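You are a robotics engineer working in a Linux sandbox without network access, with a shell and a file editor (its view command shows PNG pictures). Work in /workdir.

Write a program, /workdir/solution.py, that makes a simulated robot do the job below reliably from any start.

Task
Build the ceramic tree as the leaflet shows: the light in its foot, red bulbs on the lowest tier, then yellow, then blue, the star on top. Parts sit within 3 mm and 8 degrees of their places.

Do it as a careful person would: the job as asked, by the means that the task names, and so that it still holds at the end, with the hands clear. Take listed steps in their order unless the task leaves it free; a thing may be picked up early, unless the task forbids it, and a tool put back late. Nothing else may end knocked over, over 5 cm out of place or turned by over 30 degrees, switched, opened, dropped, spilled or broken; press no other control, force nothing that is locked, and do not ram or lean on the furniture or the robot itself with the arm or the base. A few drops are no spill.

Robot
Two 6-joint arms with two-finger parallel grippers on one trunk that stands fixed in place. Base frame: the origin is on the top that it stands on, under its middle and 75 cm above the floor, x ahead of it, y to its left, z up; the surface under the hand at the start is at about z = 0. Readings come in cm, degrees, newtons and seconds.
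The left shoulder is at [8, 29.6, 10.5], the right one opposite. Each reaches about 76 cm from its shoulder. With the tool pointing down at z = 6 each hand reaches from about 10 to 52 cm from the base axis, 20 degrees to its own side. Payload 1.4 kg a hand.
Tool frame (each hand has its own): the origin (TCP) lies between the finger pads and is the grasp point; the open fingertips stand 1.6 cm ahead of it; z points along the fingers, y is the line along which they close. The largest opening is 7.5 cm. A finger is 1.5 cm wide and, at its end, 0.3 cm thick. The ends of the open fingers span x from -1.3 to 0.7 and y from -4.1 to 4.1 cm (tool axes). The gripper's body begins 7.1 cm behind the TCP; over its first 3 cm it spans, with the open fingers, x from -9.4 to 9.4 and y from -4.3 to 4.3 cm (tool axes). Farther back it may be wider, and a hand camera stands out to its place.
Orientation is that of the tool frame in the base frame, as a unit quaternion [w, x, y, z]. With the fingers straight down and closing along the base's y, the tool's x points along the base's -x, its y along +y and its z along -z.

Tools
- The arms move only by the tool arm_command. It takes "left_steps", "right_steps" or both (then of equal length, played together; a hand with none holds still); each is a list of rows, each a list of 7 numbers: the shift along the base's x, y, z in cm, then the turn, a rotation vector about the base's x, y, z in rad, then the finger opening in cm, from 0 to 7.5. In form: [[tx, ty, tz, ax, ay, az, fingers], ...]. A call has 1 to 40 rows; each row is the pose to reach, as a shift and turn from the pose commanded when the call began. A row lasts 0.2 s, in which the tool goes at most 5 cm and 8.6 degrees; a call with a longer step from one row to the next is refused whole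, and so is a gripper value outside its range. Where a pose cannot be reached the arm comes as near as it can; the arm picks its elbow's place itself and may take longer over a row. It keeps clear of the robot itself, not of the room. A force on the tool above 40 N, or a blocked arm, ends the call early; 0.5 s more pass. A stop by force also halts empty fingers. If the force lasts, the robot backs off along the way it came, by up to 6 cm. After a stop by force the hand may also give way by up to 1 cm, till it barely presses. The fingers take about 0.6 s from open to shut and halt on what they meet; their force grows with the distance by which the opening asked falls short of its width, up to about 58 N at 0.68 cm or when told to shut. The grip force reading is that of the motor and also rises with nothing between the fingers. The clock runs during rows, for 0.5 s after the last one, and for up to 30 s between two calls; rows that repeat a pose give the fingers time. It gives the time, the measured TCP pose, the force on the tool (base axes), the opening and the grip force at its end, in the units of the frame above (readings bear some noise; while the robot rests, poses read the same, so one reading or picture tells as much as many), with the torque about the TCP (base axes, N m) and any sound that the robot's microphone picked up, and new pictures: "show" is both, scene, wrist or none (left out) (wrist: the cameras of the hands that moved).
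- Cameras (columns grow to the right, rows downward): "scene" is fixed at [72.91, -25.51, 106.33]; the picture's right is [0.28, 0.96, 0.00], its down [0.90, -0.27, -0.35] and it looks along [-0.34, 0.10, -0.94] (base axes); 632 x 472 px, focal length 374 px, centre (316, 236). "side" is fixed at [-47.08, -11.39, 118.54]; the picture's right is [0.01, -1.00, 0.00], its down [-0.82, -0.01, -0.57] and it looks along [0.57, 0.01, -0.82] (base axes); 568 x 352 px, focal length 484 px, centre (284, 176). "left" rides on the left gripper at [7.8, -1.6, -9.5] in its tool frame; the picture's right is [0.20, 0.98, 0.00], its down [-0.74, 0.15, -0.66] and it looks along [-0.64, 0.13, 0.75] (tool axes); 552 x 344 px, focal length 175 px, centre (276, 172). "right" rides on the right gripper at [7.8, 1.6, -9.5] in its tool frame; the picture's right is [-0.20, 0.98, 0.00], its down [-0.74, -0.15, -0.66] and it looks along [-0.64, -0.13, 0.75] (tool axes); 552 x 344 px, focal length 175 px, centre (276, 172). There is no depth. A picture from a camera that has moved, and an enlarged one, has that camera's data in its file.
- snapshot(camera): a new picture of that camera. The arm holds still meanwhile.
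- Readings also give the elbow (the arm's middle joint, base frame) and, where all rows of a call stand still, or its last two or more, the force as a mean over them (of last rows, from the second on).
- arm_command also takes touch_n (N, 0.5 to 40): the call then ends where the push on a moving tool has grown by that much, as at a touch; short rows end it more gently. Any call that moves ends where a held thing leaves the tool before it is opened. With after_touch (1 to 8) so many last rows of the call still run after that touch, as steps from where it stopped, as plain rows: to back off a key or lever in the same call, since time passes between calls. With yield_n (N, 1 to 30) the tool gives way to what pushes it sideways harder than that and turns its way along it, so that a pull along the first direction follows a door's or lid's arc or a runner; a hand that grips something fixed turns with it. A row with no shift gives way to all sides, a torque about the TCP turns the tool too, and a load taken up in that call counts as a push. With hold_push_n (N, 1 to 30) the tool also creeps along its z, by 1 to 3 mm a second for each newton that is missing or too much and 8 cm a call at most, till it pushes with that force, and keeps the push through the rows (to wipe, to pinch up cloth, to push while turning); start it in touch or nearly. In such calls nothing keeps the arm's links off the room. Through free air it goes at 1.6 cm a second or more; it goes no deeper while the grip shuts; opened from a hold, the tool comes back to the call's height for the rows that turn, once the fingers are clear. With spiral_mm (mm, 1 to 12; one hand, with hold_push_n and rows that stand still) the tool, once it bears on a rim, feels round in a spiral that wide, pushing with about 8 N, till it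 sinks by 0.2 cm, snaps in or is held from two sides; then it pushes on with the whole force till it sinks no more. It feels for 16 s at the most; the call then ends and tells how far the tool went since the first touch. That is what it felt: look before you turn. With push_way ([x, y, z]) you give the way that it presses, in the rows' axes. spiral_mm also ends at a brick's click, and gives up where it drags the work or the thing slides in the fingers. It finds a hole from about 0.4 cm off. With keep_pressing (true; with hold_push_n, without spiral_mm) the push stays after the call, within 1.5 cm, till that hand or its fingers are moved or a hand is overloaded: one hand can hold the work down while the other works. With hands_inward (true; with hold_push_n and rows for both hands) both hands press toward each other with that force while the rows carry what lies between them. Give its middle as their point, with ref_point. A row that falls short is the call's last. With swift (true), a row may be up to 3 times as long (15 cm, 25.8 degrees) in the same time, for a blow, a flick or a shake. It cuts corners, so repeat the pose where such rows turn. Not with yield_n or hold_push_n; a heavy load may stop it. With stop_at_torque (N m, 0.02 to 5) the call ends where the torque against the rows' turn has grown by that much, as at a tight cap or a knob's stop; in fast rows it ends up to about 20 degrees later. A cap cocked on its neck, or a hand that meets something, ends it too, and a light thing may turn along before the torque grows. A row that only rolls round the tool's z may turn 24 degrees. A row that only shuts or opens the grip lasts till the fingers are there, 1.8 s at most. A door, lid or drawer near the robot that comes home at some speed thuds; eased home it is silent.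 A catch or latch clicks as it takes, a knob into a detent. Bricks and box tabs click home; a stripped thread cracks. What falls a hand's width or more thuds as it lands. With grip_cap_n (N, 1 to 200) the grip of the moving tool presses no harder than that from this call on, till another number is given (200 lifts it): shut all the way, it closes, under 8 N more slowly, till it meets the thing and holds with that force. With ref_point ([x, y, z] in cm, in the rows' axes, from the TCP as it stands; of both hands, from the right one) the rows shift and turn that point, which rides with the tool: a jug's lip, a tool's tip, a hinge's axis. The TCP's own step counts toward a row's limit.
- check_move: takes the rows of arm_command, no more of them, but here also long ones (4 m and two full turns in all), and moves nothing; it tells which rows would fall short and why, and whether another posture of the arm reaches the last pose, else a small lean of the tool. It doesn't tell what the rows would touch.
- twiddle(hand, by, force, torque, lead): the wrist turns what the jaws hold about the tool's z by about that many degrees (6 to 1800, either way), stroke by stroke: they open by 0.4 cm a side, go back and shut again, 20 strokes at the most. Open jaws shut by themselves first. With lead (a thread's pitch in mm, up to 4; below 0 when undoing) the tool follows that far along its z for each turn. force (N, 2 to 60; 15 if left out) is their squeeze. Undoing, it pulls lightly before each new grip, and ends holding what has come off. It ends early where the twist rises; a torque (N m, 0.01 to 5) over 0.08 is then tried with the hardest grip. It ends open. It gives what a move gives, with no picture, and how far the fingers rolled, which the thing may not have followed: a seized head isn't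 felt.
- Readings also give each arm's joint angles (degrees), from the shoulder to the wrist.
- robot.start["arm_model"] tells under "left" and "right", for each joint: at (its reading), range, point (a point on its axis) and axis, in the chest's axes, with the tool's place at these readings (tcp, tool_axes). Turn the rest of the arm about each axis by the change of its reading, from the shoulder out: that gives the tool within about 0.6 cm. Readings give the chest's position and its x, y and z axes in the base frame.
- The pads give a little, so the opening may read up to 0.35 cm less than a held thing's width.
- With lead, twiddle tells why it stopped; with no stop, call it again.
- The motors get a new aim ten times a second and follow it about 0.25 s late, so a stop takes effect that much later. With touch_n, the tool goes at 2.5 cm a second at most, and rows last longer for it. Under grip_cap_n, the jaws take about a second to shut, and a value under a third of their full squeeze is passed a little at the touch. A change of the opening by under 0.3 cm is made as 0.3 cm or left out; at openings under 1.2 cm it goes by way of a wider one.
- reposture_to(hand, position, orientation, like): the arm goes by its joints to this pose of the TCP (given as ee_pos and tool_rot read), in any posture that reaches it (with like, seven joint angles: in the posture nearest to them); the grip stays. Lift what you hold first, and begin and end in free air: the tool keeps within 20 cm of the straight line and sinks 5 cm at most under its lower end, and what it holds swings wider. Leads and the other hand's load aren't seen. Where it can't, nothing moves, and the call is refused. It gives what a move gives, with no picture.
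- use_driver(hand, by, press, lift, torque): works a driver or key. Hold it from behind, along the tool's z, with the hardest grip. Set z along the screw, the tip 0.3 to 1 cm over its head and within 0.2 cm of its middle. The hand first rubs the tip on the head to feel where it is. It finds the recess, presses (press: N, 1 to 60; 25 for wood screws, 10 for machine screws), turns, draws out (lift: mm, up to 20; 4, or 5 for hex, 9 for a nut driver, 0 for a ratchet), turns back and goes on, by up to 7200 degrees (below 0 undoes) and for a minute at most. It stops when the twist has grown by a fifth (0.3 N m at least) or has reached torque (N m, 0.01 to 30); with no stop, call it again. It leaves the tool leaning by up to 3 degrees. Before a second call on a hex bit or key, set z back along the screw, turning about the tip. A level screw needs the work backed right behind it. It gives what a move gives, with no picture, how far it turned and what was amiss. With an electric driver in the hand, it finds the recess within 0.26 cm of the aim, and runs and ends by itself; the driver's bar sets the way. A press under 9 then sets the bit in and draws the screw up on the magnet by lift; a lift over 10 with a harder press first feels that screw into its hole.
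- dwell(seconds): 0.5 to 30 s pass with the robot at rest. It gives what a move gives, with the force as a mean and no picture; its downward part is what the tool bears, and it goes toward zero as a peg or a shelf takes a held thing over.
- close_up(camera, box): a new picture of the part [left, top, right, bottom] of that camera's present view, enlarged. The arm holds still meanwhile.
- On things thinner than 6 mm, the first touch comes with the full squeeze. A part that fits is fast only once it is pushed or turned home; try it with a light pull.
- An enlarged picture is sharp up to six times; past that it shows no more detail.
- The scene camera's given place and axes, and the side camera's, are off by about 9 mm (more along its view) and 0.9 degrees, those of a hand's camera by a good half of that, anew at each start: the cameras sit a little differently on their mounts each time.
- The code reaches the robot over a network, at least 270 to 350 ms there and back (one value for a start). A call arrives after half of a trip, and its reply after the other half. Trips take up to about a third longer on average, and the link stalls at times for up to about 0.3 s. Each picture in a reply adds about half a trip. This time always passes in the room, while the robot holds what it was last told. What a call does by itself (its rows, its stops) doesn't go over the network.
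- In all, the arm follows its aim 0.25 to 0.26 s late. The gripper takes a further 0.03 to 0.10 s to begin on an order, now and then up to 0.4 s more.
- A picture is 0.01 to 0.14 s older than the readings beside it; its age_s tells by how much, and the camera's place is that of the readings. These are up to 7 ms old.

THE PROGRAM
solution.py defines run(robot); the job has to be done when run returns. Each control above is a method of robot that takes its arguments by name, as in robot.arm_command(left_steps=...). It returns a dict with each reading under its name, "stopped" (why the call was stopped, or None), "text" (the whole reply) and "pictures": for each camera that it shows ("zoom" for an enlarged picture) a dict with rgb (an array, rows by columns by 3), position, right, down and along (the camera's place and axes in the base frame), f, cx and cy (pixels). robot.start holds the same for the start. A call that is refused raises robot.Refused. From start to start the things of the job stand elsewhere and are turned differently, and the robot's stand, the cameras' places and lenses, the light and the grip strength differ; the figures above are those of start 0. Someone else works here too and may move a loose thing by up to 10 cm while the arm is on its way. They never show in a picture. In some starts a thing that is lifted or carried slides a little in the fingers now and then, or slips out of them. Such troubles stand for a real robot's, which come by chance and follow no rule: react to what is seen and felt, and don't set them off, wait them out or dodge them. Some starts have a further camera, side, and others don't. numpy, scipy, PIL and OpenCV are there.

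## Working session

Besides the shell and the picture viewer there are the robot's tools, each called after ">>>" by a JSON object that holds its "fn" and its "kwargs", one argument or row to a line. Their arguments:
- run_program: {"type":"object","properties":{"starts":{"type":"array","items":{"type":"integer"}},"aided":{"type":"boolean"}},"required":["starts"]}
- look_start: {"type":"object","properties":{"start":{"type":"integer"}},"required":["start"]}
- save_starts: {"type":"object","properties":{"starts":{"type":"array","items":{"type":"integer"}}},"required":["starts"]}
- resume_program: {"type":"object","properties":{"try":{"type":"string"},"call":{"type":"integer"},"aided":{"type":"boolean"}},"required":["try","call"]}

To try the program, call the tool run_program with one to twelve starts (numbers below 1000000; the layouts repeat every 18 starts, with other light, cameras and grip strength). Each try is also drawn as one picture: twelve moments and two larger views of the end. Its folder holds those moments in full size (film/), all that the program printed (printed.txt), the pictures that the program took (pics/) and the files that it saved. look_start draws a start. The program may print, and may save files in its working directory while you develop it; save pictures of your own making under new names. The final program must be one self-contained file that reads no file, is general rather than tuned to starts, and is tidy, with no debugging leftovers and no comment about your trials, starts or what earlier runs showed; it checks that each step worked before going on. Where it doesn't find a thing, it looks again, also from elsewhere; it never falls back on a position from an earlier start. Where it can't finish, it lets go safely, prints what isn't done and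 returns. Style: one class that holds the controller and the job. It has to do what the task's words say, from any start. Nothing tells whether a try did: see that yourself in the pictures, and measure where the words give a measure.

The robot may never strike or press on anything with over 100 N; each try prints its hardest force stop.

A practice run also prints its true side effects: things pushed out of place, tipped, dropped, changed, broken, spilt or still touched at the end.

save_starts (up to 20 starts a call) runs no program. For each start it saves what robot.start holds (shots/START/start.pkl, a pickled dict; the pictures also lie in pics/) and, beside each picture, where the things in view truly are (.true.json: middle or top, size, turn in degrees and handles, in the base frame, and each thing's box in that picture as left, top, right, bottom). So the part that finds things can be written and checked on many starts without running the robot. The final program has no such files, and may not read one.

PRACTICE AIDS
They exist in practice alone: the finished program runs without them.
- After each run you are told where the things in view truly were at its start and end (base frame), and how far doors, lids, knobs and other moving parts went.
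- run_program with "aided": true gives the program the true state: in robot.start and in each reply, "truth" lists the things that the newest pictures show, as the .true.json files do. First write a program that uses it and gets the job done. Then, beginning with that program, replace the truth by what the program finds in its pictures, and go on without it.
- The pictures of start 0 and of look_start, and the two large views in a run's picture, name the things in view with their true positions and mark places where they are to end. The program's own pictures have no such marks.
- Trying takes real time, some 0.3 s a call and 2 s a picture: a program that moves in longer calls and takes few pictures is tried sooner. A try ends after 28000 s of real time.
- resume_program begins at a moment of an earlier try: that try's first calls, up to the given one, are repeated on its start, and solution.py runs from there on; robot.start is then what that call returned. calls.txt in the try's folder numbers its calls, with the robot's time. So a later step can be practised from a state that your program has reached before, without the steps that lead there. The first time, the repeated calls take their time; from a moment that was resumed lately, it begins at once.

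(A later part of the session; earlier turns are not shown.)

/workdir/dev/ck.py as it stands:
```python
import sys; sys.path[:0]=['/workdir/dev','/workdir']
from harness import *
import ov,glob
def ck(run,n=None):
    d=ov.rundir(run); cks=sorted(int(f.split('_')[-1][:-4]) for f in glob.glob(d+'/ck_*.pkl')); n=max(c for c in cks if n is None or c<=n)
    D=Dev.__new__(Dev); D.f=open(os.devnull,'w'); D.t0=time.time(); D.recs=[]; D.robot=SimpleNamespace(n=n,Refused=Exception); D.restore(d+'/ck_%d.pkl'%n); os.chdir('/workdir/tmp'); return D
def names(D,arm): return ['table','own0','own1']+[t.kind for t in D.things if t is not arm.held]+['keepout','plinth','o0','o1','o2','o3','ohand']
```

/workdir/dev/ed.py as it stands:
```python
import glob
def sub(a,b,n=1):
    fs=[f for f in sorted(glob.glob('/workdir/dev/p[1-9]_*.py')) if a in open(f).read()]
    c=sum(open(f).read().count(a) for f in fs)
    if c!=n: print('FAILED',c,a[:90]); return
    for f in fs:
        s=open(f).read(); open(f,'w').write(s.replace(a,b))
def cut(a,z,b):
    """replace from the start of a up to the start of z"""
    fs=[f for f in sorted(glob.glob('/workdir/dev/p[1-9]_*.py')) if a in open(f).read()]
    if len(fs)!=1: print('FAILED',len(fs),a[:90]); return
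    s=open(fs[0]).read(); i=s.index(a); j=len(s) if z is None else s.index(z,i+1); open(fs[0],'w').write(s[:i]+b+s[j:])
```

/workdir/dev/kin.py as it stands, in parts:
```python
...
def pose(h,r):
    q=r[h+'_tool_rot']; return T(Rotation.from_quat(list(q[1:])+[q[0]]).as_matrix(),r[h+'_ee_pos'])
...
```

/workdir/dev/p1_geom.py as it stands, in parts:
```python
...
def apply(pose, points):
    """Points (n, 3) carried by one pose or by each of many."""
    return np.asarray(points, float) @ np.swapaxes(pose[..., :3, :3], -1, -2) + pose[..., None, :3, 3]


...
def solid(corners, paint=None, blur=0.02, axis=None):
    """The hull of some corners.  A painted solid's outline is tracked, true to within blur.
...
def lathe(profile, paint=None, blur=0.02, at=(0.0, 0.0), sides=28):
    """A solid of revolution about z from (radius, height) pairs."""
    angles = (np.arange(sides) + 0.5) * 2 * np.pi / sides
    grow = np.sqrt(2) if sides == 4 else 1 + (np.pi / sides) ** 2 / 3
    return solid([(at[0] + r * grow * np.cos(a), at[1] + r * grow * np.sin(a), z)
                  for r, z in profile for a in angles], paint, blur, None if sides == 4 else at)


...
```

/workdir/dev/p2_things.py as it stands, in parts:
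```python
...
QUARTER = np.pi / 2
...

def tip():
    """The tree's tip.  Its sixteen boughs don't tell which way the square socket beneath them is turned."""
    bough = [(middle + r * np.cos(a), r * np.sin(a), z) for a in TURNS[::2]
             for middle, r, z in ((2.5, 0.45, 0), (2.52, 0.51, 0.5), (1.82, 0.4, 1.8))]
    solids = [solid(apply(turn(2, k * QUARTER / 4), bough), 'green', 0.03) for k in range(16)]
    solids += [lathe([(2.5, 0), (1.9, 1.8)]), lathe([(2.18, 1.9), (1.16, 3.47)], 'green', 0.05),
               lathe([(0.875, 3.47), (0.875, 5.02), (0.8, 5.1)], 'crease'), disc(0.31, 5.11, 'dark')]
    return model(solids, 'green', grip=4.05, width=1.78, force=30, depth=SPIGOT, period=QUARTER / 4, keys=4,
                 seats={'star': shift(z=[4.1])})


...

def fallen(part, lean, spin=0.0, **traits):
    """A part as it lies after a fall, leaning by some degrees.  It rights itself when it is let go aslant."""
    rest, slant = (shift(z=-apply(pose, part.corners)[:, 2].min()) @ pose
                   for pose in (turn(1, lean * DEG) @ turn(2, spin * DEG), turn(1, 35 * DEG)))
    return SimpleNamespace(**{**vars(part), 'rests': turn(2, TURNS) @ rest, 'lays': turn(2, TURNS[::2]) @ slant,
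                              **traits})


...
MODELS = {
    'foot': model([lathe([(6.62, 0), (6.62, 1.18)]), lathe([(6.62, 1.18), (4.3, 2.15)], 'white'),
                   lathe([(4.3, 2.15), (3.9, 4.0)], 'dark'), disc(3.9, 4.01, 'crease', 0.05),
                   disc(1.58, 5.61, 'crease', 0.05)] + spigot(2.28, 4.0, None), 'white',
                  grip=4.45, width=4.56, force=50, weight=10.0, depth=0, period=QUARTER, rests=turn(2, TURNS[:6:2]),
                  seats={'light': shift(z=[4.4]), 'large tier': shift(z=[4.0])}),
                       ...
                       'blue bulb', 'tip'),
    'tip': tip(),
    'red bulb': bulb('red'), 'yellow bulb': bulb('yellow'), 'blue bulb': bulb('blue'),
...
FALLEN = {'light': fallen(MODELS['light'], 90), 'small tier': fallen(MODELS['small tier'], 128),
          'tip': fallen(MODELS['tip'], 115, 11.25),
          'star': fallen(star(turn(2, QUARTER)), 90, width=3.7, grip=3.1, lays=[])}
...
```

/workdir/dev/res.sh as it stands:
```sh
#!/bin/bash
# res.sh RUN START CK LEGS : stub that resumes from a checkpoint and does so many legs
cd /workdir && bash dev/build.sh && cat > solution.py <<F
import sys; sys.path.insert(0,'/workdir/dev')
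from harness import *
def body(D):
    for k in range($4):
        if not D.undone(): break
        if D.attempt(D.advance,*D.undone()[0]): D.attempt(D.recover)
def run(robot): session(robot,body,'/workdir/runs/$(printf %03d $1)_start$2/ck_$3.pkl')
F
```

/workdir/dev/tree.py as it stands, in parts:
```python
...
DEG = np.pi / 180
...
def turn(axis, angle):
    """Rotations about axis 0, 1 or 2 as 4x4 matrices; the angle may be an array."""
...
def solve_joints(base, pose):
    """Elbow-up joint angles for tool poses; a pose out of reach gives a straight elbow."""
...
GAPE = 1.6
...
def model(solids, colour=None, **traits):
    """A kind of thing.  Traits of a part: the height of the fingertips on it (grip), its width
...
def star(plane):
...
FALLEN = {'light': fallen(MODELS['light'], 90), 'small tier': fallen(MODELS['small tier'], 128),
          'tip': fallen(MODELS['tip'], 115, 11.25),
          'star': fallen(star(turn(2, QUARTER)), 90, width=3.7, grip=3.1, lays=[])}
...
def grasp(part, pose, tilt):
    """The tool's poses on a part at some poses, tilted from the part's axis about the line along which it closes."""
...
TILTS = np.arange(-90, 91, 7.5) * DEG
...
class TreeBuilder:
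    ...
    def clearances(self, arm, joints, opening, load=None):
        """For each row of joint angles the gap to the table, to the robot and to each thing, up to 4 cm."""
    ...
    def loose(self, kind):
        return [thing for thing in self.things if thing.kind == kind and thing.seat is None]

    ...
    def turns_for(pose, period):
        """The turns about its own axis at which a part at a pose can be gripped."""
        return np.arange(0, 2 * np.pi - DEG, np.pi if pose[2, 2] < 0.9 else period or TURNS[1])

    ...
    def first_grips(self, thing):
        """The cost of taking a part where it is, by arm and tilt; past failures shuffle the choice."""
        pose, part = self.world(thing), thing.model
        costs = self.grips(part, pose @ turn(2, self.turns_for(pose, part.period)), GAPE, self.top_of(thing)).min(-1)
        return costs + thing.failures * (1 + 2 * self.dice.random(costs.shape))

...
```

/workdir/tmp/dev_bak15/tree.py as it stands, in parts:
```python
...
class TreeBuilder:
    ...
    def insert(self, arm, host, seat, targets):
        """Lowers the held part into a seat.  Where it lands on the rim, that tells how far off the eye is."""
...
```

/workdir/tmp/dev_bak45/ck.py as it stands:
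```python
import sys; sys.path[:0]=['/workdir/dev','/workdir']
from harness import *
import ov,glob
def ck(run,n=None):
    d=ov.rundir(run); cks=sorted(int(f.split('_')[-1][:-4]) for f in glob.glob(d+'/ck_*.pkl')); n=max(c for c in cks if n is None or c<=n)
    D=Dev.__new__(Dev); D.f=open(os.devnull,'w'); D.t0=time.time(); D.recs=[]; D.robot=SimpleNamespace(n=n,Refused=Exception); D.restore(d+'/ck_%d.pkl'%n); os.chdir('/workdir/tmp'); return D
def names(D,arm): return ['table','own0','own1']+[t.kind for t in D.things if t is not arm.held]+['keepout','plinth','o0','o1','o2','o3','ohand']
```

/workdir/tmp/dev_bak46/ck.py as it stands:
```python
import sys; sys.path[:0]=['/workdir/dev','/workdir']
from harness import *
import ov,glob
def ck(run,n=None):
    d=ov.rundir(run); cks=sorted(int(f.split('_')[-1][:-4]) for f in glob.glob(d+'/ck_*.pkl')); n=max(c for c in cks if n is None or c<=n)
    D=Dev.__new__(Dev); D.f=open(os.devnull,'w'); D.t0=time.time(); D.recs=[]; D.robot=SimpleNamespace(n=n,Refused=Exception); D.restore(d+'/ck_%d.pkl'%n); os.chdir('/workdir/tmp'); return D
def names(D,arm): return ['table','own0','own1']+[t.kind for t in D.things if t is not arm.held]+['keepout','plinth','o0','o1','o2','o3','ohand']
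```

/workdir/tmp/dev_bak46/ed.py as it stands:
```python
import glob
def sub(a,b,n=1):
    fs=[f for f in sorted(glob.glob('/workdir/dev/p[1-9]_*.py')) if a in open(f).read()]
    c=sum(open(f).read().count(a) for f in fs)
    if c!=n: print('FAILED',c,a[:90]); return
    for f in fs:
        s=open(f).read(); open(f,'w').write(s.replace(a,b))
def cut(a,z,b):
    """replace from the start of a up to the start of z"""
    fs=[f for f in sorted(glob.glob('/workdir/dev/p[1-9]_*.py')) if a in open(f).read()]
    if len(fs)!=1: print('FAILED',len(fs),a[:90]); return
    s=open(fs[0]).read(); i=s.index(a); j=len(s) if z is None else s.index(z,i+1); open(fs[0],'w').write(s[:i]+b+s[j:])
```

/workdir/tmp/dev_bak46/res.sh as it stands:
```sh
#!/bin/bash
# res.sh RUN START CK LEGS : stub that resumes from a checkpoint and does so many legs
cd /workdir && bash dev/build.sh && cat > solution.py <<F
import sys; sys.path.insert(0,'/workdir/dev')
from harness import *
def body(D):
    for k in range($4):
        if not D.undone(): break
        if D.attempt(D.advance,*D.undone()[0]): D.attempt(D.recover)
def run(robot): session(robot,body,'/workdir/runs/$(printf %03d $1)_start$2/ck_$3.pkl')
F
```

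```bash
cd /workdir; export OMP_NUM_THREADS=1; cat > tmp/t1.py <<'E'
import sys; sys.path.insert(0,'/workdir/dev')
from ck import *
D=ck('51:128',442)
t=D.loose('tip')[0]; print(t.pose, t.model.rests.shape, t.model.lays.shape)
print(D.first_grips(t).round(1)); print(TILTS/DEG)
stops=D.stops(t); print(len(stops))
for s in stops: print(s.seats[0,:3,3], s.costs.round(1))
part=t.model; arm=D.arms[1]
for tl in TILTS:
  for tn in D.turns_for(t.pose,part.period):
    p=grasp(part,t.pose@turn(2,tn),tl); j=solve_joints(arm.base,p[None]); c=D.clearances(arm,j,part.width+GAPE)[:,0]
    print(round(tl/DEG),round(tn/DEG),p[:3,3],p[:3,2],(j[0]/DEG).round(),[(n,round(x,2)) for n,x in zip(names(D,arm),c) if x<0.3])
E
python3 tmp/t1.py; python3 dev/ov.py 51:128 2 640 444 442 >/dev/null
```

```text
[[ -0.27  -0.94   0.19  44.29]
 [ -0.38   0.29   0.88 -23.95]
 [ -0.88   0.17  -0.44   2.91]
 [  0.     0.     0.     1.  ]] (24, 4, 4) (12, 4, 4)
[[inf inf inf inf inf inf inf inf inf inf inf inf inf inf inf inf inf inf inf inf inf inf inf inf inf]
 [inf inf inf inf inf inf inf inf inf inf inf inf inf inf inf inf inf inf inf inf inf inf inf inf inf]]
[-90.  -82.5 -75.  -67.5 -60.  -52.5 -45.  -37.5 -30.  -22.5 -15.   -7.5   0.    7.5  15.   22.5  30.   37.5  45.   52.5  60.   67.5  75.   82.5  90. ]
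60
[24.   12.    1.69] [[6.8 5.6 inf inf inf inf inf inf inf inf inf inf inf inf inf inf 1.6 1.1 1.  1.1 1.2 1.4 1.7 2.  2.4]
 [inf inf 2.3 1.8 1.8 1.9 2.6 inf inf inf inf inf inf inf inf inf inf inf inf inf 2.  1.7 1.8 1.9 2. ]]
[24.   12.    1.69] [[3.2 2.2 1.9 1.7 1.6 1.5 1.5 1.6 1.9 2.7 6.6 inf inf inf 3.  1.8 1.4 1.2 1.2 1.3 1.4 1.7 1.9 2.2 2.6]
 [inf inf inf inf inf inf inf inf inf inf inf inf inf inf inf inf inf inf inf 2.  1.3 1.2 1.4 1.5 1.7]]
[24.   12.    1.69] [[inf inf inf 3.6 2.3 1.7 1.5 1.3 1.3 1.4 1.6 1.9 1.9 1.7 1.5 1.4 1.4 1.5 1.7 2.2 3.2 inf inf inf inf]
 [inf inf inf inf inf inf inf inf inf inf inf inf inf inf inf inf inf inf inf 1.7 1.1 1.1 1.3 1.5 1.8]]
[24.   12.    1.69] [[inf inf inf inf inf inf 1.9 1.3 1.2 1.2 1.3 1.4 1.6 1.9 2.1 2.5 3.2 inf inf inf inf inf inf inf inf]
 [inf inf inf inf inf inf inf inf inf inf inf inf inf inf inf inf inf inf inf 1.8 1.2 1.2 1.3 1.6 2.6]]
[24.   12.    1.69] [[inf inf inf inf inf inf 2.6 1.3 1.1 1.1 1.2 1.7 2.5 4.1 8.6 inf inf inf inf inf inf inf inf inf inf]
 [inf inf inf inf inf inf inf inf inf inf inf inf inf inf inf inf inf inf inf 2.7 1.5 1.4 1.5 1.6 1.9]]
[24.   12.    1.69] [[inf inf inf inf inf inf 2.7 1.3 1.1 1.1 1.2 1.5 2.  3.  6.  inf inf inf inf inf inf inf inf inf inf]
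 [8.8 4.3 3.7 3.7 4.3 inf inf inf inf inf inf inf inf inf inf inf inf inf inf inf inf inf inf inf inf]]
[24.   12.    1.69] [[inf inf inf inf inf inf 1.9 1.3 1.2 1.2 1.3 1.4 1.7 2.  2.2 2.6 3.3 inf inf inf inf inf inf inf inf]
 [inf inf inf inf inf inf inf inf inf 4.8 2.2 1.8 1.8 1.8 1.7 1.9 2.8 inf inf inf inf inf inf inf inf]]
[24.   12.    1.69] [[inf inf inf 5.5 2.5 1.8 1.5 1.3 1.3 1.4 1.6 1.8 1.9 1.7 1.5 1.4 1.4 1.5 1.8 2.3 3.9 inf inf inf inf]
 [inf inf inf inf inf inf inf inf inf 1.5 1.1 1.2 1.3 1.5 1.8 2.  2.6 inf inf inf inf inf inf inf inf]]
[24.   12.    1.69] [[2.4 2.1 1.9 1.7 1.6 1.5 1.5 1.6 1.9 2.6 5.5 inf inf inf 2.5 1.7 1.4 1.3 1.3 1.3 1.5 1.7 1.9 2.3 2.8]
 [inf inf inf inf inf inf inf inf inf 1.2 1.  1.  1.2 1.4 1.7 2.3 inf inf inf inf inf inf inf inf inf]]
[24.   12.    1.69] [[5.5 4.8 6.1 inf inf inf inf inf inf inf inf inf inf inf inf 5.1 1.6 1.2 1.1 1.1 1.2 1.4 1.7 2.  2.3]
 [inf inf inf inf inf inf inf inf inf 1.3 1.  1.1 1.2 1.4 1.6 2.2 inf inf inf inf inf inf inf inf inf]]
[24.   12.    1.69] [[inf inf inf inf inf inf inf inf inf inf inf inf inf inf inf inf 1.9 1.1 1.  1.  1.2 1.4 1.7 2.2 4.5]
 [inf inf inf inf inf inf inf inf inf 2.  1.4 1.3 1.4 1.5 1.7 2.2 inf inf inf inf inf inf inf inf inf]]
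[24.   12.    1.69] [[inf inf inf inf inf inf inf inf inf inf inf inf inf inf inf inf 2.  1.1 1.  1.  1.2 1.4 1.7 2.3 4.7]
 [inf inf inf inf inf inf inf inf inf inf inf inf inf inf inf inf inf inf inf inf inf inf inf inf inf]]
[28.    8.    1.69] [[inf inf inf inf inf inf inf inf inf inf inf inf inf inf inf inf 3.5 1.3 1.  1.  1.1 1.3 1.5 1.8 2. ]
 [3.4 2.4 2.1 2.  2.  2.2 2.8 5.  inf inf inf inf inf inf inf inf inf inf inf 1.8 1.4 1.4 1.5 1.7 1.9]]
[28.    8.    1.69] [[3.7 2.2 1.8 1.6 1.5 1.4 1.4 1.5 1.9 2.8 inf inf inf inf inf 3.  1.7 1.3 1.2 1.3 1.4 1.6 1.8 2.3 3. ]
 [inf inf inf inf inf inf inf inf inf inf inf inf inf inf inf inf inf inf inf 1.3 1.1 1.2 1.3 1.5 1.9]]
[28.    8.    1.69] [[inf inf inf inf 3.1 2.  1.5 1.4 1.3 1.4 1.5 1.7 1.7 1.6 1.5 1.5 1.4 1.5 1.8 2.3 3.8 inf inf inf inf]
 [inf inf inf inf inf inf inf inf inf inf inf inf inf inf inf inf inf inf inf 1.2 1.  1.1 1.3 2.5 inf]]
[28.    8.    1.69] [[inf inf inf inf inf inf 3.  1.4 1.1 1.1 1.1 1.3 1.5 1.7 1.9 2.2 2.8 inf inf inf inf inf inf inf inf]
 [inf inf inf inf inf inf inf inf inf inf inf inf inf inf inf inf inf inf inf 1.3 1.1 1.2 1.3 1.5 1.8]]
[28.    8.    1.69] [[inf inf inf inf inf inf inf 1.5 1.  1.  1.  1.2 1.5 1.8 2.4 6.1 inf inf inf inf inf inf inf inf inf]
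 [4.4 3.2 2.7 2.7 2.9 3.6 inf inf inf inf inf inf inf inf inf inf inf inf inf 1.8 1.4 1.4 1.5 1.7 2. ]]
[28.    8.    1.69] [[inf inf inf inf inf inf inf 1.5 1.  1.  1.  1.2 1.5 1.8 2.5 inf inf inf inf inf inf inf inf inf inf]
 [inf inf inf inf inf inf inf inf inf inf inf inf inf inf inf inf inf inf inf inf inf inf inf inf inf]]
[28.    8.    1.69] [[inf inf inf inf inf inf 3.2 1.4 1.1 1.1 1.1 1.3 1.5 1.7 2.  2.3 2.9 inf inf inf inf inf inf inf inf]
 [inf inf inf inf inf inf inf inf 4.  1.7 1.4 1.4 1.5 1.6 1.6 1.7 2.1 3.6 inf inf inf inf inf inf inf]]
[28.    8.    1.69] [[inf inf inf inf 4.  2.1 1.6 1.4 1.3 1.3 1.5 1.7 1.9 2.1 1.5 1.4 1.4 1.5 1.8 2.5 5.  inf inf inf inf]
 [inf inf inf inf inf inf inf inf 2.5 1.2 1.  1.1 1.2 1.4 1.7 1.9 2.5 inf inf inf inf inf inf inf inf]]
[28.    8.    1.69] [[2.3 2.  1.9 1.7 1.5 1.4 1.4 1.5 1.9 2.7 6.6 inf inf inf inf 2.3 1.6 1.3 1.3 1.3 1.4 1.6 1.8 2.1 2.5]
 [inf inf inf inf inf inf inf inf 2.2 1.  0.9 1.  1.2 1.4 1.8 2.8 inf inf inf inf inf inf inf inf inf]]
[28.    8.    1.69] [[inf inf inf inf inf inf inf inf inf inf inf inf inf inf inf inf 3.2 1.3 1.1 1.  1.1 1.3 1.5 1.7 2. ]
 [inf inf inf inf inf inf inf inf 2.5 1.2 1.  1.1 1.2 1.4 1.6 2.2 inf inf inf inf inf inf inf inf inf]]
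[28.    8.    1.69] [[inf inf inf inf inf inf inf inf inf inf inf inf inf inf inf inf inf 1.4 1.  0.9 1.  1.2 1.5 1.8 2.3]
 [inf inf inf inf inf inf inf inf 4.  1.7 1.4 1.4 1.5 1.6 1.7 1.9 2.4 4.4 inf inf inf inf inf inf inf]]
[28.    8.    1.69] [[inf inf inf inf inf inf inf inf inf inf inf inf inf inf inf inf inf 1.4 1.  0.9 1.  1.2 1.5 1.8 2.3]
 [inf inf inf inf inf inf inf inf inf inf inf inf inf inf inf inf inf inf inf inf inf inf inf inf inf]]
[32.    4.    1.69] [[inf inf inf inf inf inf inf inf inf inf inf inf inf inf inf inf inf 3.3 1.3 1.1 1.1 1.2 1.4 1.6 2.1]
 [inf inf inf inf inf inf inf inf inf inf inf inf inf inf inf inf inf inf 2.9 1.4 1.2 1.3 1.4 1.6 1.9]]
[32.    4.    1.69] [[3.1 2.1 1.8 1.6 1.5 1.4 1.5 1.7 2.5 inf inf inf inf inf inf inf 4.8 2.1 1.5 1.4 1.4 1.6 1.7 2.1 2.7]
 [inf inf inf inf inf inf inf inf inf inf inf inf inf inf inf inf inf inf 3.1 1.2 1.1 1.1 1.3 1.8 inf]]
[32.    4.    1.69] [[inf inf inf inf inf inf 2.5 1.8 1.6 1.5 1.6 1.7 2.  2.5 inf 1.8 1.9 1.9 2.4 4.2 inf inf inf inf inf]
 [inf inf inf inf inf inf inf inf inf inf inf inf inf inf inf inf inf inf 3.3 1.1 1.  1.1 1.3 1.5 1.8]]
[32.    4.    1.69] [[inf inf inf inf inf inf inf 2.6 1.3 1.1 1.1 1.2 1.3 1.6 1.8 2.  2.6 inf inf inf inf inf inf inf inf]
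 [inf inf inf inf inf inf inf inf inf inf inf inf inf inf inf inf inf inf 3.  1.2 1.1 1.2 1.3 1.5 1.9]]
[32.    4.    1.69] [[inf inf inf inf inf inf inf 3.8 1.2 0.9 1.  1.1 1.3 1.5 1.9 2.4 4.5 inf inf inf inf inf inf inf inf]
 [2.9 2.1 1.9 1.8 1.7 1.8 2.1 3.  inf inf inf inf inf inf inf inf inf inf 3.2 1.7 1.5 1.5 1.6 1.8 2.1]]
[32.    4.    1.69] [[inf inf inf inf inf inf inf 3.8 1.2 0.9 1.  1.1 1.3 1.6 1.9 2.4 4.8 inf inf inf inf inf inf inf inf]
 [inf inf inf inf inf inf inf 4.5 3.5 3.4 3.6 4.6 4.2 3.2 2.8 2.7 2.9 3.6 6.2 inf inf inf inf inf inf]]
[32.    4.    1.69] [[inf inf inf inf inf inf inf 2.6 1.3 1.1 1.1 1.2 1.4 1.6 1.8 2.1 2.6 inf inf inf inf inf inf inf inf]
 [inf inf inf inf inf inf inf inf 2.1 1.3 1.2 1.2 1.4 1.5 1.8 2.  2.6 inf inf inf inf inf inf inf inf]]
[32.    4.    1.69] [[inf inf inf inf inf inf 2.8 1.9 1.6 1.5 1.5 1.7 1.9 1.8 1.5 1.5 1.5 1.8 2.5 5.4 inf inf inf inf inf]
 [inf inf inf inf inf inf inf inf 1.7 1.  1.  1.  1.2 1.6 2.5 inf inf inf inf inf inf inf inf inf inf]]
[32.    4.    1.69] [[inf inf inf 2.  1.6 1.5 1.5 1.8 2.5 6.  inf inf inf inf inf inf 3.9 2.  1.6 1.4 1.5 1.6 1.8 2.  2.3]
 [inf inf inf inf inf inf inf inf 1.6 1.  0.9 1.  1.2 1.4 1.7 2.3 inf inf inf inf inf inf inf inf inf]]
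[32.    4.    1.69] [[inf inf inf inf inf inf inf inf inf inf inf inf inf inf inf inf inf 3.2 1.3 1.1 1.1 1.2 1.4 1.6 1.9]
 [inf inf inf inf inf inf inf inf 1.8 1.1 1.  1.1 1.2 1.4 1.7 2.2 inf inf inf inf inf inf inf inf inf]]
[32.    4.    1.69] [[inf inf inf inf inf inf inf inf inf inf inf inf inf inf inf inf inf inf 1.2 1.  1.  1.1 1.3 1.6 1.9]
 [inf inf inf inf inf inf inf inf 2.5 1.7 1.5 1.5 1.6 1.5 1.5 1.6 1.9 2.7 inf inf inf inf inf inf inf]]
[32.    4.    1.69] [[inf inf inf inf inf inf inf inf inf inf inf inf inf inf inf inf inf inf 1.2 1.  1.  1.1 1.4 1.6 1.9]
 [3.3 2.7 2.3 2.1 2.  2.  2.2 2.8 inf inf inf inf inf inf inf inf inf inf 3.7 2.7 2.4 2.5 2.7 3.1 4.1]]
[ 40.   -24.     1.69] [[inf inf inf inf inf inf inf inf inf inf inf inf inf inf inf inf inf inf inf inf inf inf inf inf inf]
 [inf inf inf inf inf inf inf inf inf inf inf inf inf inf inf inf inf 3.8 2.9 2.5 2.4 2.6 3.2 4.1 5.5]]
[ 40.   -24.     1.69] [[inf inf inf inf inf inf inf inf inf inf inf inf inf inf inf inf inf inf inf inf inf inf inf inf inf]
 [inf inf inf inf inf inf inf inf inf inf inf inf inf inf inf inf inf 1.8 1.3 1.2 1.3 1.4 1.6 1.9 2.2]]
[ 40.   -24.     1.69] [[inf inf inf inf inf inf inf inf inf inf inf inf inf inf inf inf inf inf inf inf inf inf inf inf inf]
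 [inf inf inf inf inf inf inf inf inf inf inf inf inf inf inf inf inf 4.3 3.2 2.9 3.7 5.  inf inf inf]]
[ 40.   -24.     1.69] [[ inf  inf  inf  inf  inf  inf  inf  inf  inf  inf  inf  inf  inf  inf  2.9  2.2  2.6  inf  inf  inf  inf  inf  inf  inf  inf]
 [ inf  inf  inf  inf  inf  4.9  2.3  1.9  2.   2.5  3.8  inf  inf  inf  3.3  2.2  1.8  1.6  1.7  2.5 10.2  inf  inf  inf  inf]]
[ 40.   -24.     1.69] [[inf inf inf inf inf inf inf inf inf inf inf inf inf 2.6 1.7 2.  inf inf inf inf inf inf inf inf inf]
 [inf inf inf inf inf inf 3.3 1.7 1.3 1.3 1.4 1.5 1.7 1.5 1.4 1.3 1.4 1.5 1.9 3.2 8.1 inf inf inf inf]]
[ 40.   -24.     1.69] [[inf inf inf inf inf inf inf inf inf inf inf inf inf inf 2.  2.  inf inf inf inf inf inf inf inf inf]
 [inf inf inf inf inf inf 3.3 1.3 1.  1.  1.  1.2 1.4 1.6 1.8 2.4 inf inf inf inf inf inf inf inf inf]]
[ 40.   -24.     1.69] [[inf inf inf inf inf inf inf inf inf inf inf inf inf inf inf inf inf inf inf inf inf inf inf inf inf]
 [inf inf inf inf inf inf inf 1.4 0.9 0.9 0.9 1.1 1.3 1.6 2.1 3.2 inf inf inf inf inf inf inf inf inf]]
[ 40.   -24.     1.69] [[inf inf inf inf inf inf inf inf inf inf inf inf inf inf inf inf inf inf inf inf inf inf inf inf inf]
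 [inf inf inf inf inf inf inf 1.4 0.9 0.9 1.  1.1 1.3 1.6 2.  2.8 inf inf inf inf inf inf inf inf inf]]
[ 40.   -24.     1.69] [[inf inf inf inf inf inf inf inf inf inf inf inf inf inf inf inf inf inf inf inf inf inf inf inf inf]
 [inf inf inf inf inf inf 2.4 1.3 1.  1.  1.1 1.5 2.6 inf inf inf inf inf inf inf inf inf inf inf inf]]
[ 40.   -24.     1.69] [[inf inf inf inf inf inf inf inf inf inf inf inf inf inf inf inf inf inf inf inf inf inf inf inf inf]
 [inf inf inf 3.5 2.2 1.7 1.5 1.9 inf inf inf inf inf inf inf inf inf inf inf 2.5 2.6 4.5 inf inf inf]]
[ 40.   -24.     1.69] [[inf inf inf inf inf inf inf inf inf inf inf inf inf inf inf inf inf inf inf inf inf inf inf inf 2.5]
 [2.8 2.4 2.  1.7 1.6 1.5 1.6 2.3 inf inf inf inf inf inf inf inf inf inf 3.8 1.8 1.4 1.5 1.7 2.  2.4]]
[ 40.   -24.     1.69] [[inf inf inf inf inf inf inf inf inf inf inf inf inf inf inf inf inf inf inf inf inf inf inf inf inf]
 [inf inf inf inf inf inf inf inf inf inf inf inf inf inf inf inf 5.6 1.8 1.4 1.4 1.5 1.7 1.9 2.2 2.7]]
[ 40.   -20.     1.69] [[inf inf inf inf inf inf inf inf inf inf inf inf inf inf inf inf inf inf inf inf inf inf inf inf inf]
 [inf inf inf inf inf inf inf inf inf inf inf inf inf inf inf inf inf 3.1 2.3 2.1 2.  2.3 2.7 3.1 3.7]]
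[ 40.   -20.     1.69] [[inf inf inf inf inf inf inf inf inf inf inf inf inf inf inf inf inf inf inf inf inf inf inf inf inf]
 [inf inf inf inf inf inf inf inf inf inf inf inf inf inf inf inf inf 1.8 1.2 1.1 1.2 1.3 1.6 1.8 2.2]]
[ 40.   -20.     1.69] [[inf inf inf inf inf inf inf inf inf inf inf inf inf inf inf inf inf inf inf inf inf inf inf inf inf]
 [inf inf inf inf inf inf inf inf inf inf inf inf inf inf inf inf inf 1.4 1.  1.  1.1 1.2 1.4 1.7 2. ]]
[ 40.   -20.     1.69] [[inf inf inf inf inf inf inf inf inf inf inf inf inf 2.8 1.8 1.8 2.2 inf inf inf inf inf inf inf inf]
 [inf inf inf 2.5 1.5 1.4 1.4 1.6 2.  3.2 inf inf inf inf inf 3.  1.7 1.3 1.2 1.2 1.4 1.9 2.7 3.  inf]]
[ 40.   -20.     1.69] [[inf inf inf inf inf inf inf inf inf inf inf inf 5.9 1.5 1.5 1.9 inf inf inf inf inf inf inf inf inf]
 [inf inf inf inf 2.8 1.9 1.5 1.3 1.2 1.3 1.4 1.6 1.6 1.5 1.3 1.3 1.3 1.4 1.6 2.  3.1 inf inf inf inf]]
[ 40.   -20.     1.69] [[inf inf inf inf inf inf inf inf inf inf inf inf inf 1.7 1.6 1.9 inf inf inf inf inf inf inf inf inf]
 [inf inf inf inf inf inf 3.3 1.4 1.  1.  1.  1.2 1.4 1.6 1.8 2.4 inf inf inf inf inf inf inf inf inf]]
[ 40.   -20.     1.69] [[inf inf inf inf inf inf inf inf inf inf 6.4 inf inf inf inf inf 2.9 inf inf inf inf inf inf inf inf]
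 [inf inf inf inf inf inf inf 1.5 1.  0.9 0.9 1.1 1.3 1.6 2.  2.8 inf inf inf inf inf inf inf inf inf]]
[ 40.   -20.     1.69] [[inf inf inf inf inf inf inf inf inf inf inf inf inf inf inf inf inf inf inf inf inf inf inf inf inf]
 [inf inf inf inf inf inf inf 1.5 1.  0.9 1.  1.1 1.3 1.6 2.  2.8 inf inf inf inf inf inf inf inf inf]]
[ 40.   -20.     1.69] [[inf inf inf inf inf inf inf inf inf inf inf inf inf inf inf inf inf inf inf inf inf inf inf inf inf]
 [inf inf inf inf inf inf 4.3 1.6 1.2 1.1 1.2 1.3 1.5 1.7 2.1 inf inf inf inf inf inf inf inf inf inf]]
[ 40.   -20.     1.69] [[inf inf inf inf inf inf inf inf inf inf inf inf inf inf inf inf inf inf inf inf inf inf inf inf 3. ]
 [inf inf inf inf 5.3 2.6 2.1 1.8 1.9 3.  inf inf inf inf inf inf 3.5 2.2 2.3 3.  5.5 inf inf inf inf]]
[ 40.   -20.     1.69] [[inf inf inf inf inf inf inf inf inf inf inf inf inf inf inf inf inf inf inf inf inf inf inf 3.  2.6]
 [3.3 2.5 2.2 2.1 2.  2.1 2.7 3.  3.2 4.  6.3 inf inf inf inf 4.9 3.2 2.6 2.5 2.4 2.4 2.5 2.6 2.8 3.3]]
[ 40.   -20.     1.69] [[inf inf inf inf inf inf inf inf inf inf inf inf inf inf inf inf inf inf inf inf inf inf inf inf 2.5]
 [inf inf inf inf inf inf inf inf inf inf inf inf inf inf inf inf inf 1.9 1.5 1.4 1.5 1.7 1.9 2.2 2.6]]
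-90 0 [ 45.17 -19.19   0.6 ] [0.27 0.38 0.88] [   2.  102.   86. -169.  -22.   70.] [('table', np.float64(-24.74)), ('red bulb', np.float64(-0.56)), ('large tier', np.float64(-0.75)), ('foot', np.float64(-1.56)), ('tip', np.float64(-0.28))]
-90 180 [ 45.6  -18.59   1.64] [-0.27 -0.38 -0.88] [ 18.  54.  55.  96.  16. 126.] [('table', np.float64(-0.01))]
-82 0 [ 45.16 -19.22   0.52] [0.24 0.26 0.93] [   5.  105.   80. -168.  -14.   68.] [('table', np.float64(-26.23)), ('foot', np.float64(0.22)), ('tip', np.float64(-1.3))]
-82 180 [ 45.6  -18.6    1.65] [-0.29 -0.49 -0.82] [ 21.  61.  44. 106.  21. 130.] [('table', np.float64(-0.0))]
-75 0 [ 45.15 -19.26   0.43] [0.21 0.14 0.97] [   8.  109.   74. -168.   -6.   66.] [('table', np.float64(-27.5)), ('tip', np.float64(-1.35))]
-75 180 [ 45.59 -18.64   1.63] [-0.31 -0.59 -0.74] [ 23.  71.  26. 119.  25. 134.] [('table', np.float64(0.0))]
-68 0 [ 45.14 -19.32   0.34] [0.18 0.01 0.98] [  11.  112.   67. -167.    1.   63.] [('table', np.float64(-28.52)), ('tip', np.float64(-0.84))]
-68 180 [ 45.57 -18.72   1.59] [-0.32 -0.69 -0.65] [ 24.  80.  14. 129.  29. 138.] [('table', np.float64(-0.21)), ('leaflet', np.float64(0.1)), ('tip', np.float64(0.08))]
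-60 0 [ 45.13 -19.4    0.41] [ 0.14 -0.11  0.98] [  14.  115.   59. -166.    8.   59.] [('table', np.float64(-29.09))]
-60 180 [ 45.54 -18.82   1.52] [-0.33 -0.77 -0.55] [ 26.  82.  14. 134.  33. 143.] [('table', np.float64(-2.08)), ('leaflet', np.float64(0.22)), ('tip', np.float64(-0.68))]
-52 0 [ 45.11 -19.5    0.63] [ 0.1  -0.23  0.97] [  17.  118.   51. -165.   15.   55.] [('table', np.float64(-29.2)), ('board', np.float64(-0.44))]
-52 180 [ 45.51 -18.95   1.43] [-0.33 -0.84 -0.44] [ 27.  85.  14. 140.  36. 148.] [('table', np.float64(-4.02)), ('tip', np.float64(-0.85))]
-45 0 [ 45.1  -19.61   0.84] [ 0.06 -0.35  0.93] [  20.  121.   41. -164.   21.   51.] [('table', np.float64(-28.97)), ('board', np.float64(-1.41))]
-45 180 [ 45.46 -19.1    1.32] [-0.33 -0.89 -0.32] [ 29.  88.  14. 145.  38. 154.] [('table', np.float64(-5.8)), ('leaflet', np.float64(0.24)), ('tip', np.float64(-0.8))]
-38 0 [ 45.11 -19.62   1.04] [ 0.01 -0.47  0.88] [  22.  128.   22. -159.   26.   46.] [('table', np.float64(-28.37)), ('board', np.float64(-0.29))]
-38 180 [ 45.44 -19.16   1.2 ] [-0.32 -0.93 -0.19] [ 30.  91.  14. 151.  40. 160.] [('table', np.float64(-7.39)), ('leaflet', np.float64(-1.62)), ('tip', np.float64(-0.77))]
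-30 0 [ 45.14 -19.54   1.22] [-0.03 -0.57  0.82] [  24.  129.   14. -159.   31.   41.] [('table', np.float64(-26.67)), ('board', np.float64(-0.34)), ('tip', np.float64(-0.54))]
-30 180 [ 45.43 -19.14   1.1 ] [-0.3  -0.95 -0.06] [ 31.  95.  14. 157.  42. 166.] [('table', np.float64(-8.74)), ('leaflet', np.float64(-3.29)), ('tip', np.float64(-0.5))]
-22 0 [ 45.17 -19.48   1.39] [-0.07 -0.67  0.74] [  27.  126.   14. -165.   35.   34.] [('table', np.float64(-24.59)), ('board', np.float64(-1.75)), ('tip', np.float64(-1.01))]
-22 180 [ 45.41 -19.14   1.01] [-0.28 -0.96  0.06] [ 32.  98.  14. 164.  42. 173.] [('table', np.float64(-9.87)), ('leaflet', np.float64(-4.84)), ('board', np.float64(0.12)), ('tip', np.float64(-0.54))]
-15 0 [ 45.2  -19.43   1.54] [-0.11 -0.75  0.65] [  28.  123.   14. -171.   38.   28.] [('table', np.float64(-22.26)), ('board', np.float64(-3.1)), ('tip', np.float64(-0.76))]
-15 180 [ 45.39 -19.16   0.94] [-0.25 -0.95  0.19] [ 32. 102.  14. 170.  42. 179.] [('table', np.float64(-10.8)), ('leaflet', np.float64(-6.2)), ('board', np.float64(-1.48)), ('tip', np.float64(-0.7))]
-7 0 [ 45.23 -19.39   1.67] [-0.15 -0.82  0.55] [  30.  120.   14. -177.   40.   21.] [('table', np.float64(-19.69)), ('board', np.float64(-3.63)), ('tip', np.float64(-1.0))]
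-7 180 [ 45.36 -19.2    0.92] [-0.22 -0.92  0.32] [  32.  105.   14.  177.   41. -174.] [('table', np.float64(-11.53)), ('leaflet', np.float64(-3.72)), ('board', np.float64(-3.04)), ('tip', np.float64(-0.55))]
0 0 [ 45.25 -19.38   1.78] [-0.19 -0.88  0.44] [ 31. 116.  14. 176.  42.  14.] [('table', np.float64(-16.93)), ('board', np.float64(-4.7)), ('tip', np.float64(-0.63))]
0 180 [ 45.33 -19.26   0.89] [-0.19 -0.88  0.44] [  33.  109.   14. -177.   40. -168.] [('table', np.float64(-12.13)), ('leaflet', np.float64(-1.87)), ('board', np.float64(-4.58)), ('tip', np.float64(-0.57))]
7 0 [ 45.29 -19.26   1.85] [-0.22 -0.92  0.32] [ 32. 113.  14. 169.  42.   6.] [('table', np.float64(-15.01)), ('leaflet', np.float64(-0.74)), ('board', np.float64(-6.21)), ('tip', np.float64(-0.59))]
7 180 [ 45.32 -19.23   0.85] [-0.15 -0.82  0.55] [  32.  112.   14. -171.   38. -162.] [('table', np.float64(-13.14)), ('leaflet', np.float64(-1.81)), ('board', np.float64(-6.06)), ('tip', np.float64(-0.62))]
15 0 [ 45.34 -19.16   1.9 ] [-0.25 -0.95  0.19] [ 32. 109.  14. 163.  42.  -1.] [('table', np.float64(-13.51)), ('leaflet', np.float64(-2.01)), ('board', np.float64(-4.95)), ('tip', np.float64(-0.54))]
15 180 [ 45.3  -19.21   0.8 ] [-0.11 -0.75  0.65] [  32.  115.   14. -165.   36. -156.] [('table', np.float64(-15.9)), ('leaflet', np.float64(-0.94)), ('board', np.float64(-5.23)), ('tip', np.float64(-0.67))]
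22 0 [ 45.37 -19.09   1.93] [-0.28 -0.96  0.06] [ 33. 106.  14. 156.  41.  -7.] [('table', np.float64(-11.89)), ('leaflet', np.float64(-3.02)), ('board', np.float64(-3.4)), ('tip', np.float64(-0.41))]
22 180 [ 45.28 -19.22   0.74] [-0.07 -0.67  0.74] [  32.  118.   14. -160.   33. -151.] [('table', np.float64(-18.52)), ('leaflet', np.float64(0.02)), ('board', np.float64(-4.64)), ('tip', np.float64(-0.99))]
30 0 [ 45.4  -19.04   1.92] [-0.3  -0.95 -0.06] [ 33. 102.  14. 150.  40. -14.] [('table', np.float64(-10.12)), ('leaflet', np.float64(-6.03)), ('board', np.float64(-1.86)), ('tip', np.float64(-0.62))]
30 180 [ 45.26 -19.24   0.67] [-0.03 -0.57  0.82] [  31.  122.   14. -155.   29. -146.] [('table', np.float64(-20.97)), ('board', np.float64(-4.2)), ('tip', np.float64(-0.81))]
38 0 [ 45.43 -19.     1.88] [-0.32 -0.93 -0.19] [ 33.  99.  14. 144.  38. -19.] [('table', np.float64(-8.22)), ('leaflet', np.float64(-5.42)), ('board', np.float64(-0.36)), ('tip', np.float64(-0.48))]
38 180 [ 45.23 -19.28   0.6 ] [ 0.01 -0.47  0.88] [  30.  125.   14. -151.   25. -142.] [('table', np.float64(-23.24)), ('board', np.float64(-2.67)), ('tip', np.float64(-0.89))]
45 0 [ 45.45 -19.     1.82] [-0.33 -0.89 -0.32] [ 32.  96.  14. 138.  35. -25.] [('table', np.float64(-6.21)), ('leaflet', np.float64(-4.11)), ('tip', np.float64(-0.6))]
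45 180 [ 45.2  -19.35   0.52] [ 0.06 -0.35  0.93] [  28.  127.   14. -147.   20. -138.] [('table', np.float64(-25.31)), ('board', np.float64(-1.26)), ('tip', np.float64(-0.91))]
52 0 [ 45.46 -19.01   1.73] [-0.33 -0.84 -0.44] [ 32.  93.  14. 133.  32. -30.] [('table', np.float64(-4.71)), ('leaflet', np.float64(-3.47)), ('tip', np.float64(-0.73))]
52 180 [ 45.16 -19.43   0.43] [ 0.1  -0.23  0.97] [  27.  130.   14. -143.   15. -134.] [('table', np.float64(-27.19)), ('board', np.float64(0.02)), ('tip', np.float64(-0.01))]
60 0 [ 45.46 -19.05   1.62] [-0.33 -0.77 -0.55] [ 31.  90.  14. 128.  29. -34.] [('table', np.float64(-3.76)), ('leaflet', np.float64(-3.08)), ('tip', np.float64(-0.84))]
60 180 [ 45.13 -19.52   0.34] [ 0.14 -0.11  0.98] [  24.  126.   27. -147.   10. -131.] [('table', np.float64(-28.61)), ('board', np.float64(-1.04))]
68 0 [ 45.46 -19.12   1.48] [-0.32 -0.69 -0.65] [ 30.  87.  14. 124.  25. -38.] [('table', np.float64(-2.69)), ('leaflet', np.float64(-2.51)), ('tip', np.float64(-0.88))]
68 180 [ 45.09 -19.64   0.41] [0.18 0.01 0.98] [  22.  120.   43. -152.    4. -128.] [('table', np.float64(-29.03)), ('board', np.float64(-2.51))]
75 0 [ 45.45 -19.2    1.35] [-0.31 -0.59 -0.74] [ 29.  85.  14. 120.  21. -41.] [('table', np.float64(-1.48)), ('leaflet', np.float64(-1.74)), ('tip', np.float64(-0.41))]
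75 180 [ 45.06 -19.76   0.63] [0.21 0.14 0.97] [  19.  116.   54. -155.   -3. -126.] [('table', np.float64(-28.98)), ('board', np.float64(-1.27))]
82 0 [ 45.44 -19.31   1.44] [-0.29 -0.49 -0.82] [ 27.  82.  14. 116.  17. -44.] [('table', np.float64(-0.15)), ('leaflet', np.float64(-0.71)), ('tip', np.float64(0.16))]
82 180 [ 45.02 -19.89   0.84] [0.24 0.26 0.93] [  16.  113.   63. -157.  -10. -123.] [('table', np.float64(-28.62)), ('board', np.float64(0.2))]
90 0 [ 45.42 -19.43   1.53] [-0.27 -0.38 -0.88] [ 25.  74.  25. 107.  13. -47.] [('table', np.float64(0.06))]
90 180 [ 44.98 -20.04   1.04] [0.27 0.38 0.88] [  13.  110.   71. -158.  -18. -121.] [('table', np.float64(-27.98)), ('tip', np.float64(-1.13))]
```

View /workdir/tmp/m.png

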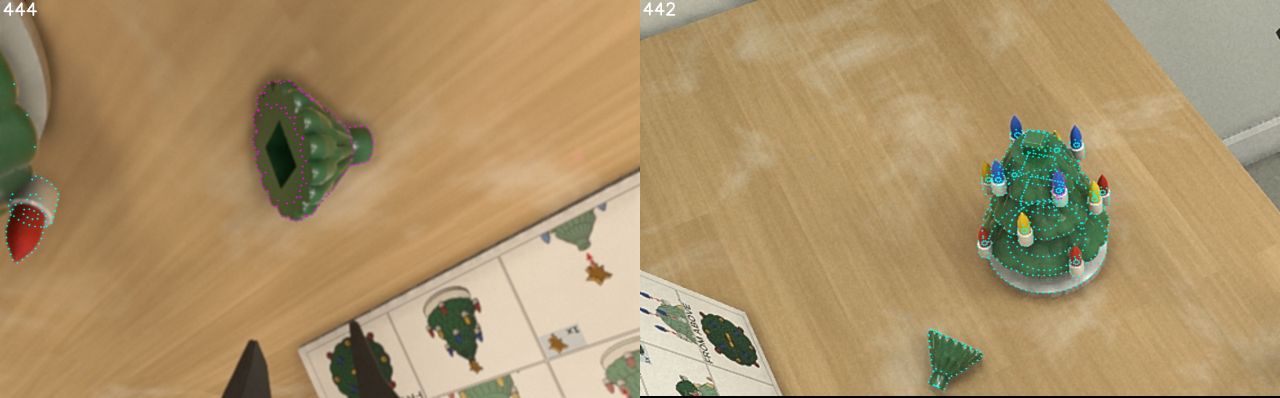

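```bash
cd /workdir/dev; python3 - <<'E'
from ed import *
sub('''def tip():
    """The tree's tip.  Its sixteen boughs don't tell which way the square socket beneath them is turned."""''','''def tip(phase):
    """The tree's tip.  Its sixteen boughs don't tell which way the square socket beneath them is turned."""''')
sub('''solids = [solid(apply(turn(2, k * QUARTER / 4), bough), 'green', 0.03) for k in range(16)]
    solids += [lathe([(2.5, 0), (1.9, 1.8)]), lathe''','''solids = [solid(apply(turn(2, (k + phase) * QUARTER / 4), bough), 'green', 0.03) for k in range(16)]
    solids += [lathe([(2.65, -0.02), (1.9, 1.8)]), lathe''')
sub("'tip': tip(),","'tip': tip(0),")
sub("def fallen(part, lean, spin=0.0, **traits):","def fallen(part, lean, **traits):")
sub("for pose in (turn(1, lean * DEG) @ turn(2, spin * DEG), turn(1, 35 * DEG)))","for pose in turn(1, np.array([lean, 35]) * DEG))")
sub("'tip': fallen(MODELS['tip'], 115, 11.25),","'tip': fallen(tip(0.5), 115),")
E
grep -n "FALLEN = " -A4 p2_things.py; grep -n "def lathe" -A22 p1_geom.py; grep -n "def disc" -A6 p1_geom.py
```

```text
199:FALLEN = {'light': fallen(MODELS['light'], 90), 'small tier': fallen(MODELS['small tier'], 128),
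200-          'tip': fallen(tip(0.5), 115),
201-          'star': fallen(star(turn(2, QUARTER)), 90, width=3.7, grip=3.1, lays=[])}
202-
203-GROWN_TREE = [lathe([(7.9, 4), (7.9, 8.4), (5.2, 16.8), (2.0, 25)], sides=12)]
179:def lathe(profile, paint=None, blur=0.02, at=(0.0, 0.0), sides=28):
180-    """A solid of revolution about z from (radius, height) pairs."""
181-    angles = (np.arange(sides) + 0.5) * 2 * np.pi / sides
182-    grow = np.sqrt(2) if sides == 4 else 1 + (np.pi / sides) ** 2 / 3
183-    return solid([(at[0] + r * grow * np.cos(a), at[1] + r * grow * np.sin(a), z)
184-                  for r, z in profile for a in angles], paint, blur, None if sides == 4 else at)
185-
186-
187-def disc(radius, z, paint, blur=0.02, **shape):
188-    return lathe([(radius, z - 0.01), (radius, z)], paint, blur, **shape)
189-
190-
191-def box(xs, ys, zs, paint=None, blur=0.02):
192-    return solid(list(itertools.product(xs, ys, zs)), paint, blur)
193-
194-
195-def rod(start, end, radius):
196-    cube = np.array(list(itertools.product((-0.6, 0.6), repeat=3)))
197-    ball = radius * np.vstack([cube, np.eye(3), -np.eye(3)])
198-    return solid(np.vstack([ball + start, ball + end]))
199-
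200-
201-def cast(eye, rays, scene):
187:def disc(radius, z, paint, blur=0.02, **shape):
188-    return lathe([(radius, z - 0.01), (radius, z)], paint, blur, **shape)
189-
190-
191-def box(xs, ys, zs, paint=None, blur=0.02):
192-    return solid(list(itertools.product(xs, ys, zs)), paint, blur)
193-
```

```bash
cd /workdir/dev; python3 - <<'E'
from ed import *
sub("""FALLEN = {'light': fallen(MODELS['light'], 90), 'small tier': fallen(MODELS['small tier'], 128),
          'tip': fallen(tip(0.5), 115),
          'star': fallen(star(turn(2, QUARTER)), 90, width=3.7, grip=3.1, lays=[])}""","""FALLEN = {'light': fallen(MODELS['light'], 90), 'small tier': fallen(MODELS['small tier'], 128),
          'tip': fallen(tip(0.5), 115), 'star': fallen(star(turn(2, QUARTER)), 90, width=3.7, grip=3.1, lays=[])}""")
E
cd ..; bash dev/res.sh 46 128 433 8; python3 -c "
import sys; sys.path.insert(0,'dev')
from tree import *
print(FALLEN['tip'].rests[0].round(2), FALLEN['tip'].lays[0].round(2))"
```

```text
[[-0.42  0.    0.91  0.  ]
 [ 0.    1.    0.    0.  ]
 [-0.91  0.   -0.42  2.91]
 [ 0.    0.    0.    1.  ]] [[ 0.82  0.    0.57  0.  ]
 [ 0.    1.    0.    0.  ]
 [-0.57  0.    0.82  1.66]
 [ 0.    0.    0.    1.  ]]
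```

>>> {"fn": "resume_program", "kwargs": {
  "try": "046_start128",
  "call": 433
}}

```text
start 128: the program ran to its end; ended at 804 s after 44 calls; force stops 0; side effects: none; picture: runs/052_start128/film.png
truly, at the start (base frame, cm): tree foot middle [22.8, -31.1, 2.8], turned -127.0 degrees; battery light middle [51.7, -44.7, 1.3], turned -108.0 degrees; large tree tier middle [59.9, -53.8, 3.0], turned -54.0 degrees; red peg bulb middle [16.3, 6.4, 1.9], turned -1.0 degrees; red peg bulb middle [27.6, 7.6, 1.9], turned -168.0 degrees; red peg bulb middle [38.5, -4.2, 1.9], turned 136.0 degrees; red peg bulb middle [21.5, -17.2, 1.9], turned 178.0 degrees; medium tree tier middle [55.8, -28.8, 2.8], turned -16.0 degrees; yellow peg bulb middle [43.0, -19.6, 1.9], turned -111.0 degrees; yellow peg bulb middle [15.5, 12.5, 1.9], turned 64.0 degrees; yellow peg bulb middle [39.8, -22.3, 1.9], turned 45.0 degrees; yellow peg bulb middle [33.0, -21.9, 1.9], turned -1.0 degrees; small tree tier middle [5.8, 9.4, 2.6], turned 57.0 degrees; blue peg bulb middle [32.7, -27.5, 1.9], turned -135.0 degrees; blue peg bulb middle [13.5, -23.8, 1.9], turned -104.0 degrees; blue peg bulb middle [30.0, -20.0, 1.9], turned 164.0 degrees
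truly, at the end (base frame, cm): tree foot middle [39.4, -39.6, 2.8], turned -89.0 degrees; large tree tier middle [39.3, -39.7, 7.0], turned 1.0 degrees; red peg bulb middle [44.3, -34.5, 6.6], turned -168.0 degrees; red peg bulb middle [34.2, -34.7, 6.6], turned 92.0 degrees; medium tree tier middle [39.3, -39.6, 11.2], turned 2.0 degrees; yellow peg bulb middle [39.2, -33.9, 11.0], turned -10.0 degrees; small tree tier middle [39.3, -39.6, 15.0], turned -88.0 degrees; blue peg bulb middle [36.1, -36.6, 15.0], turned -177.0 degrees; blue peg bulb middle [36.3, -42.9, 15.0], turned -147.0 degrees; blue peg bulb middle [42.3, -36.3, 15.0], turned -52.0 degrees; tree tip middle [44.2, -21.4, 1.8], turned -21.0 degrees; gold star middle [18.1, -2.0, 3.3], turned 47.0 degrees; bulb holder middle [23.8, -7.3, 0.9], turned -43.0 degrees; ceramic tree leaflet middle [60.0, -0.8, 13.3], turned -45.0 degrees
```

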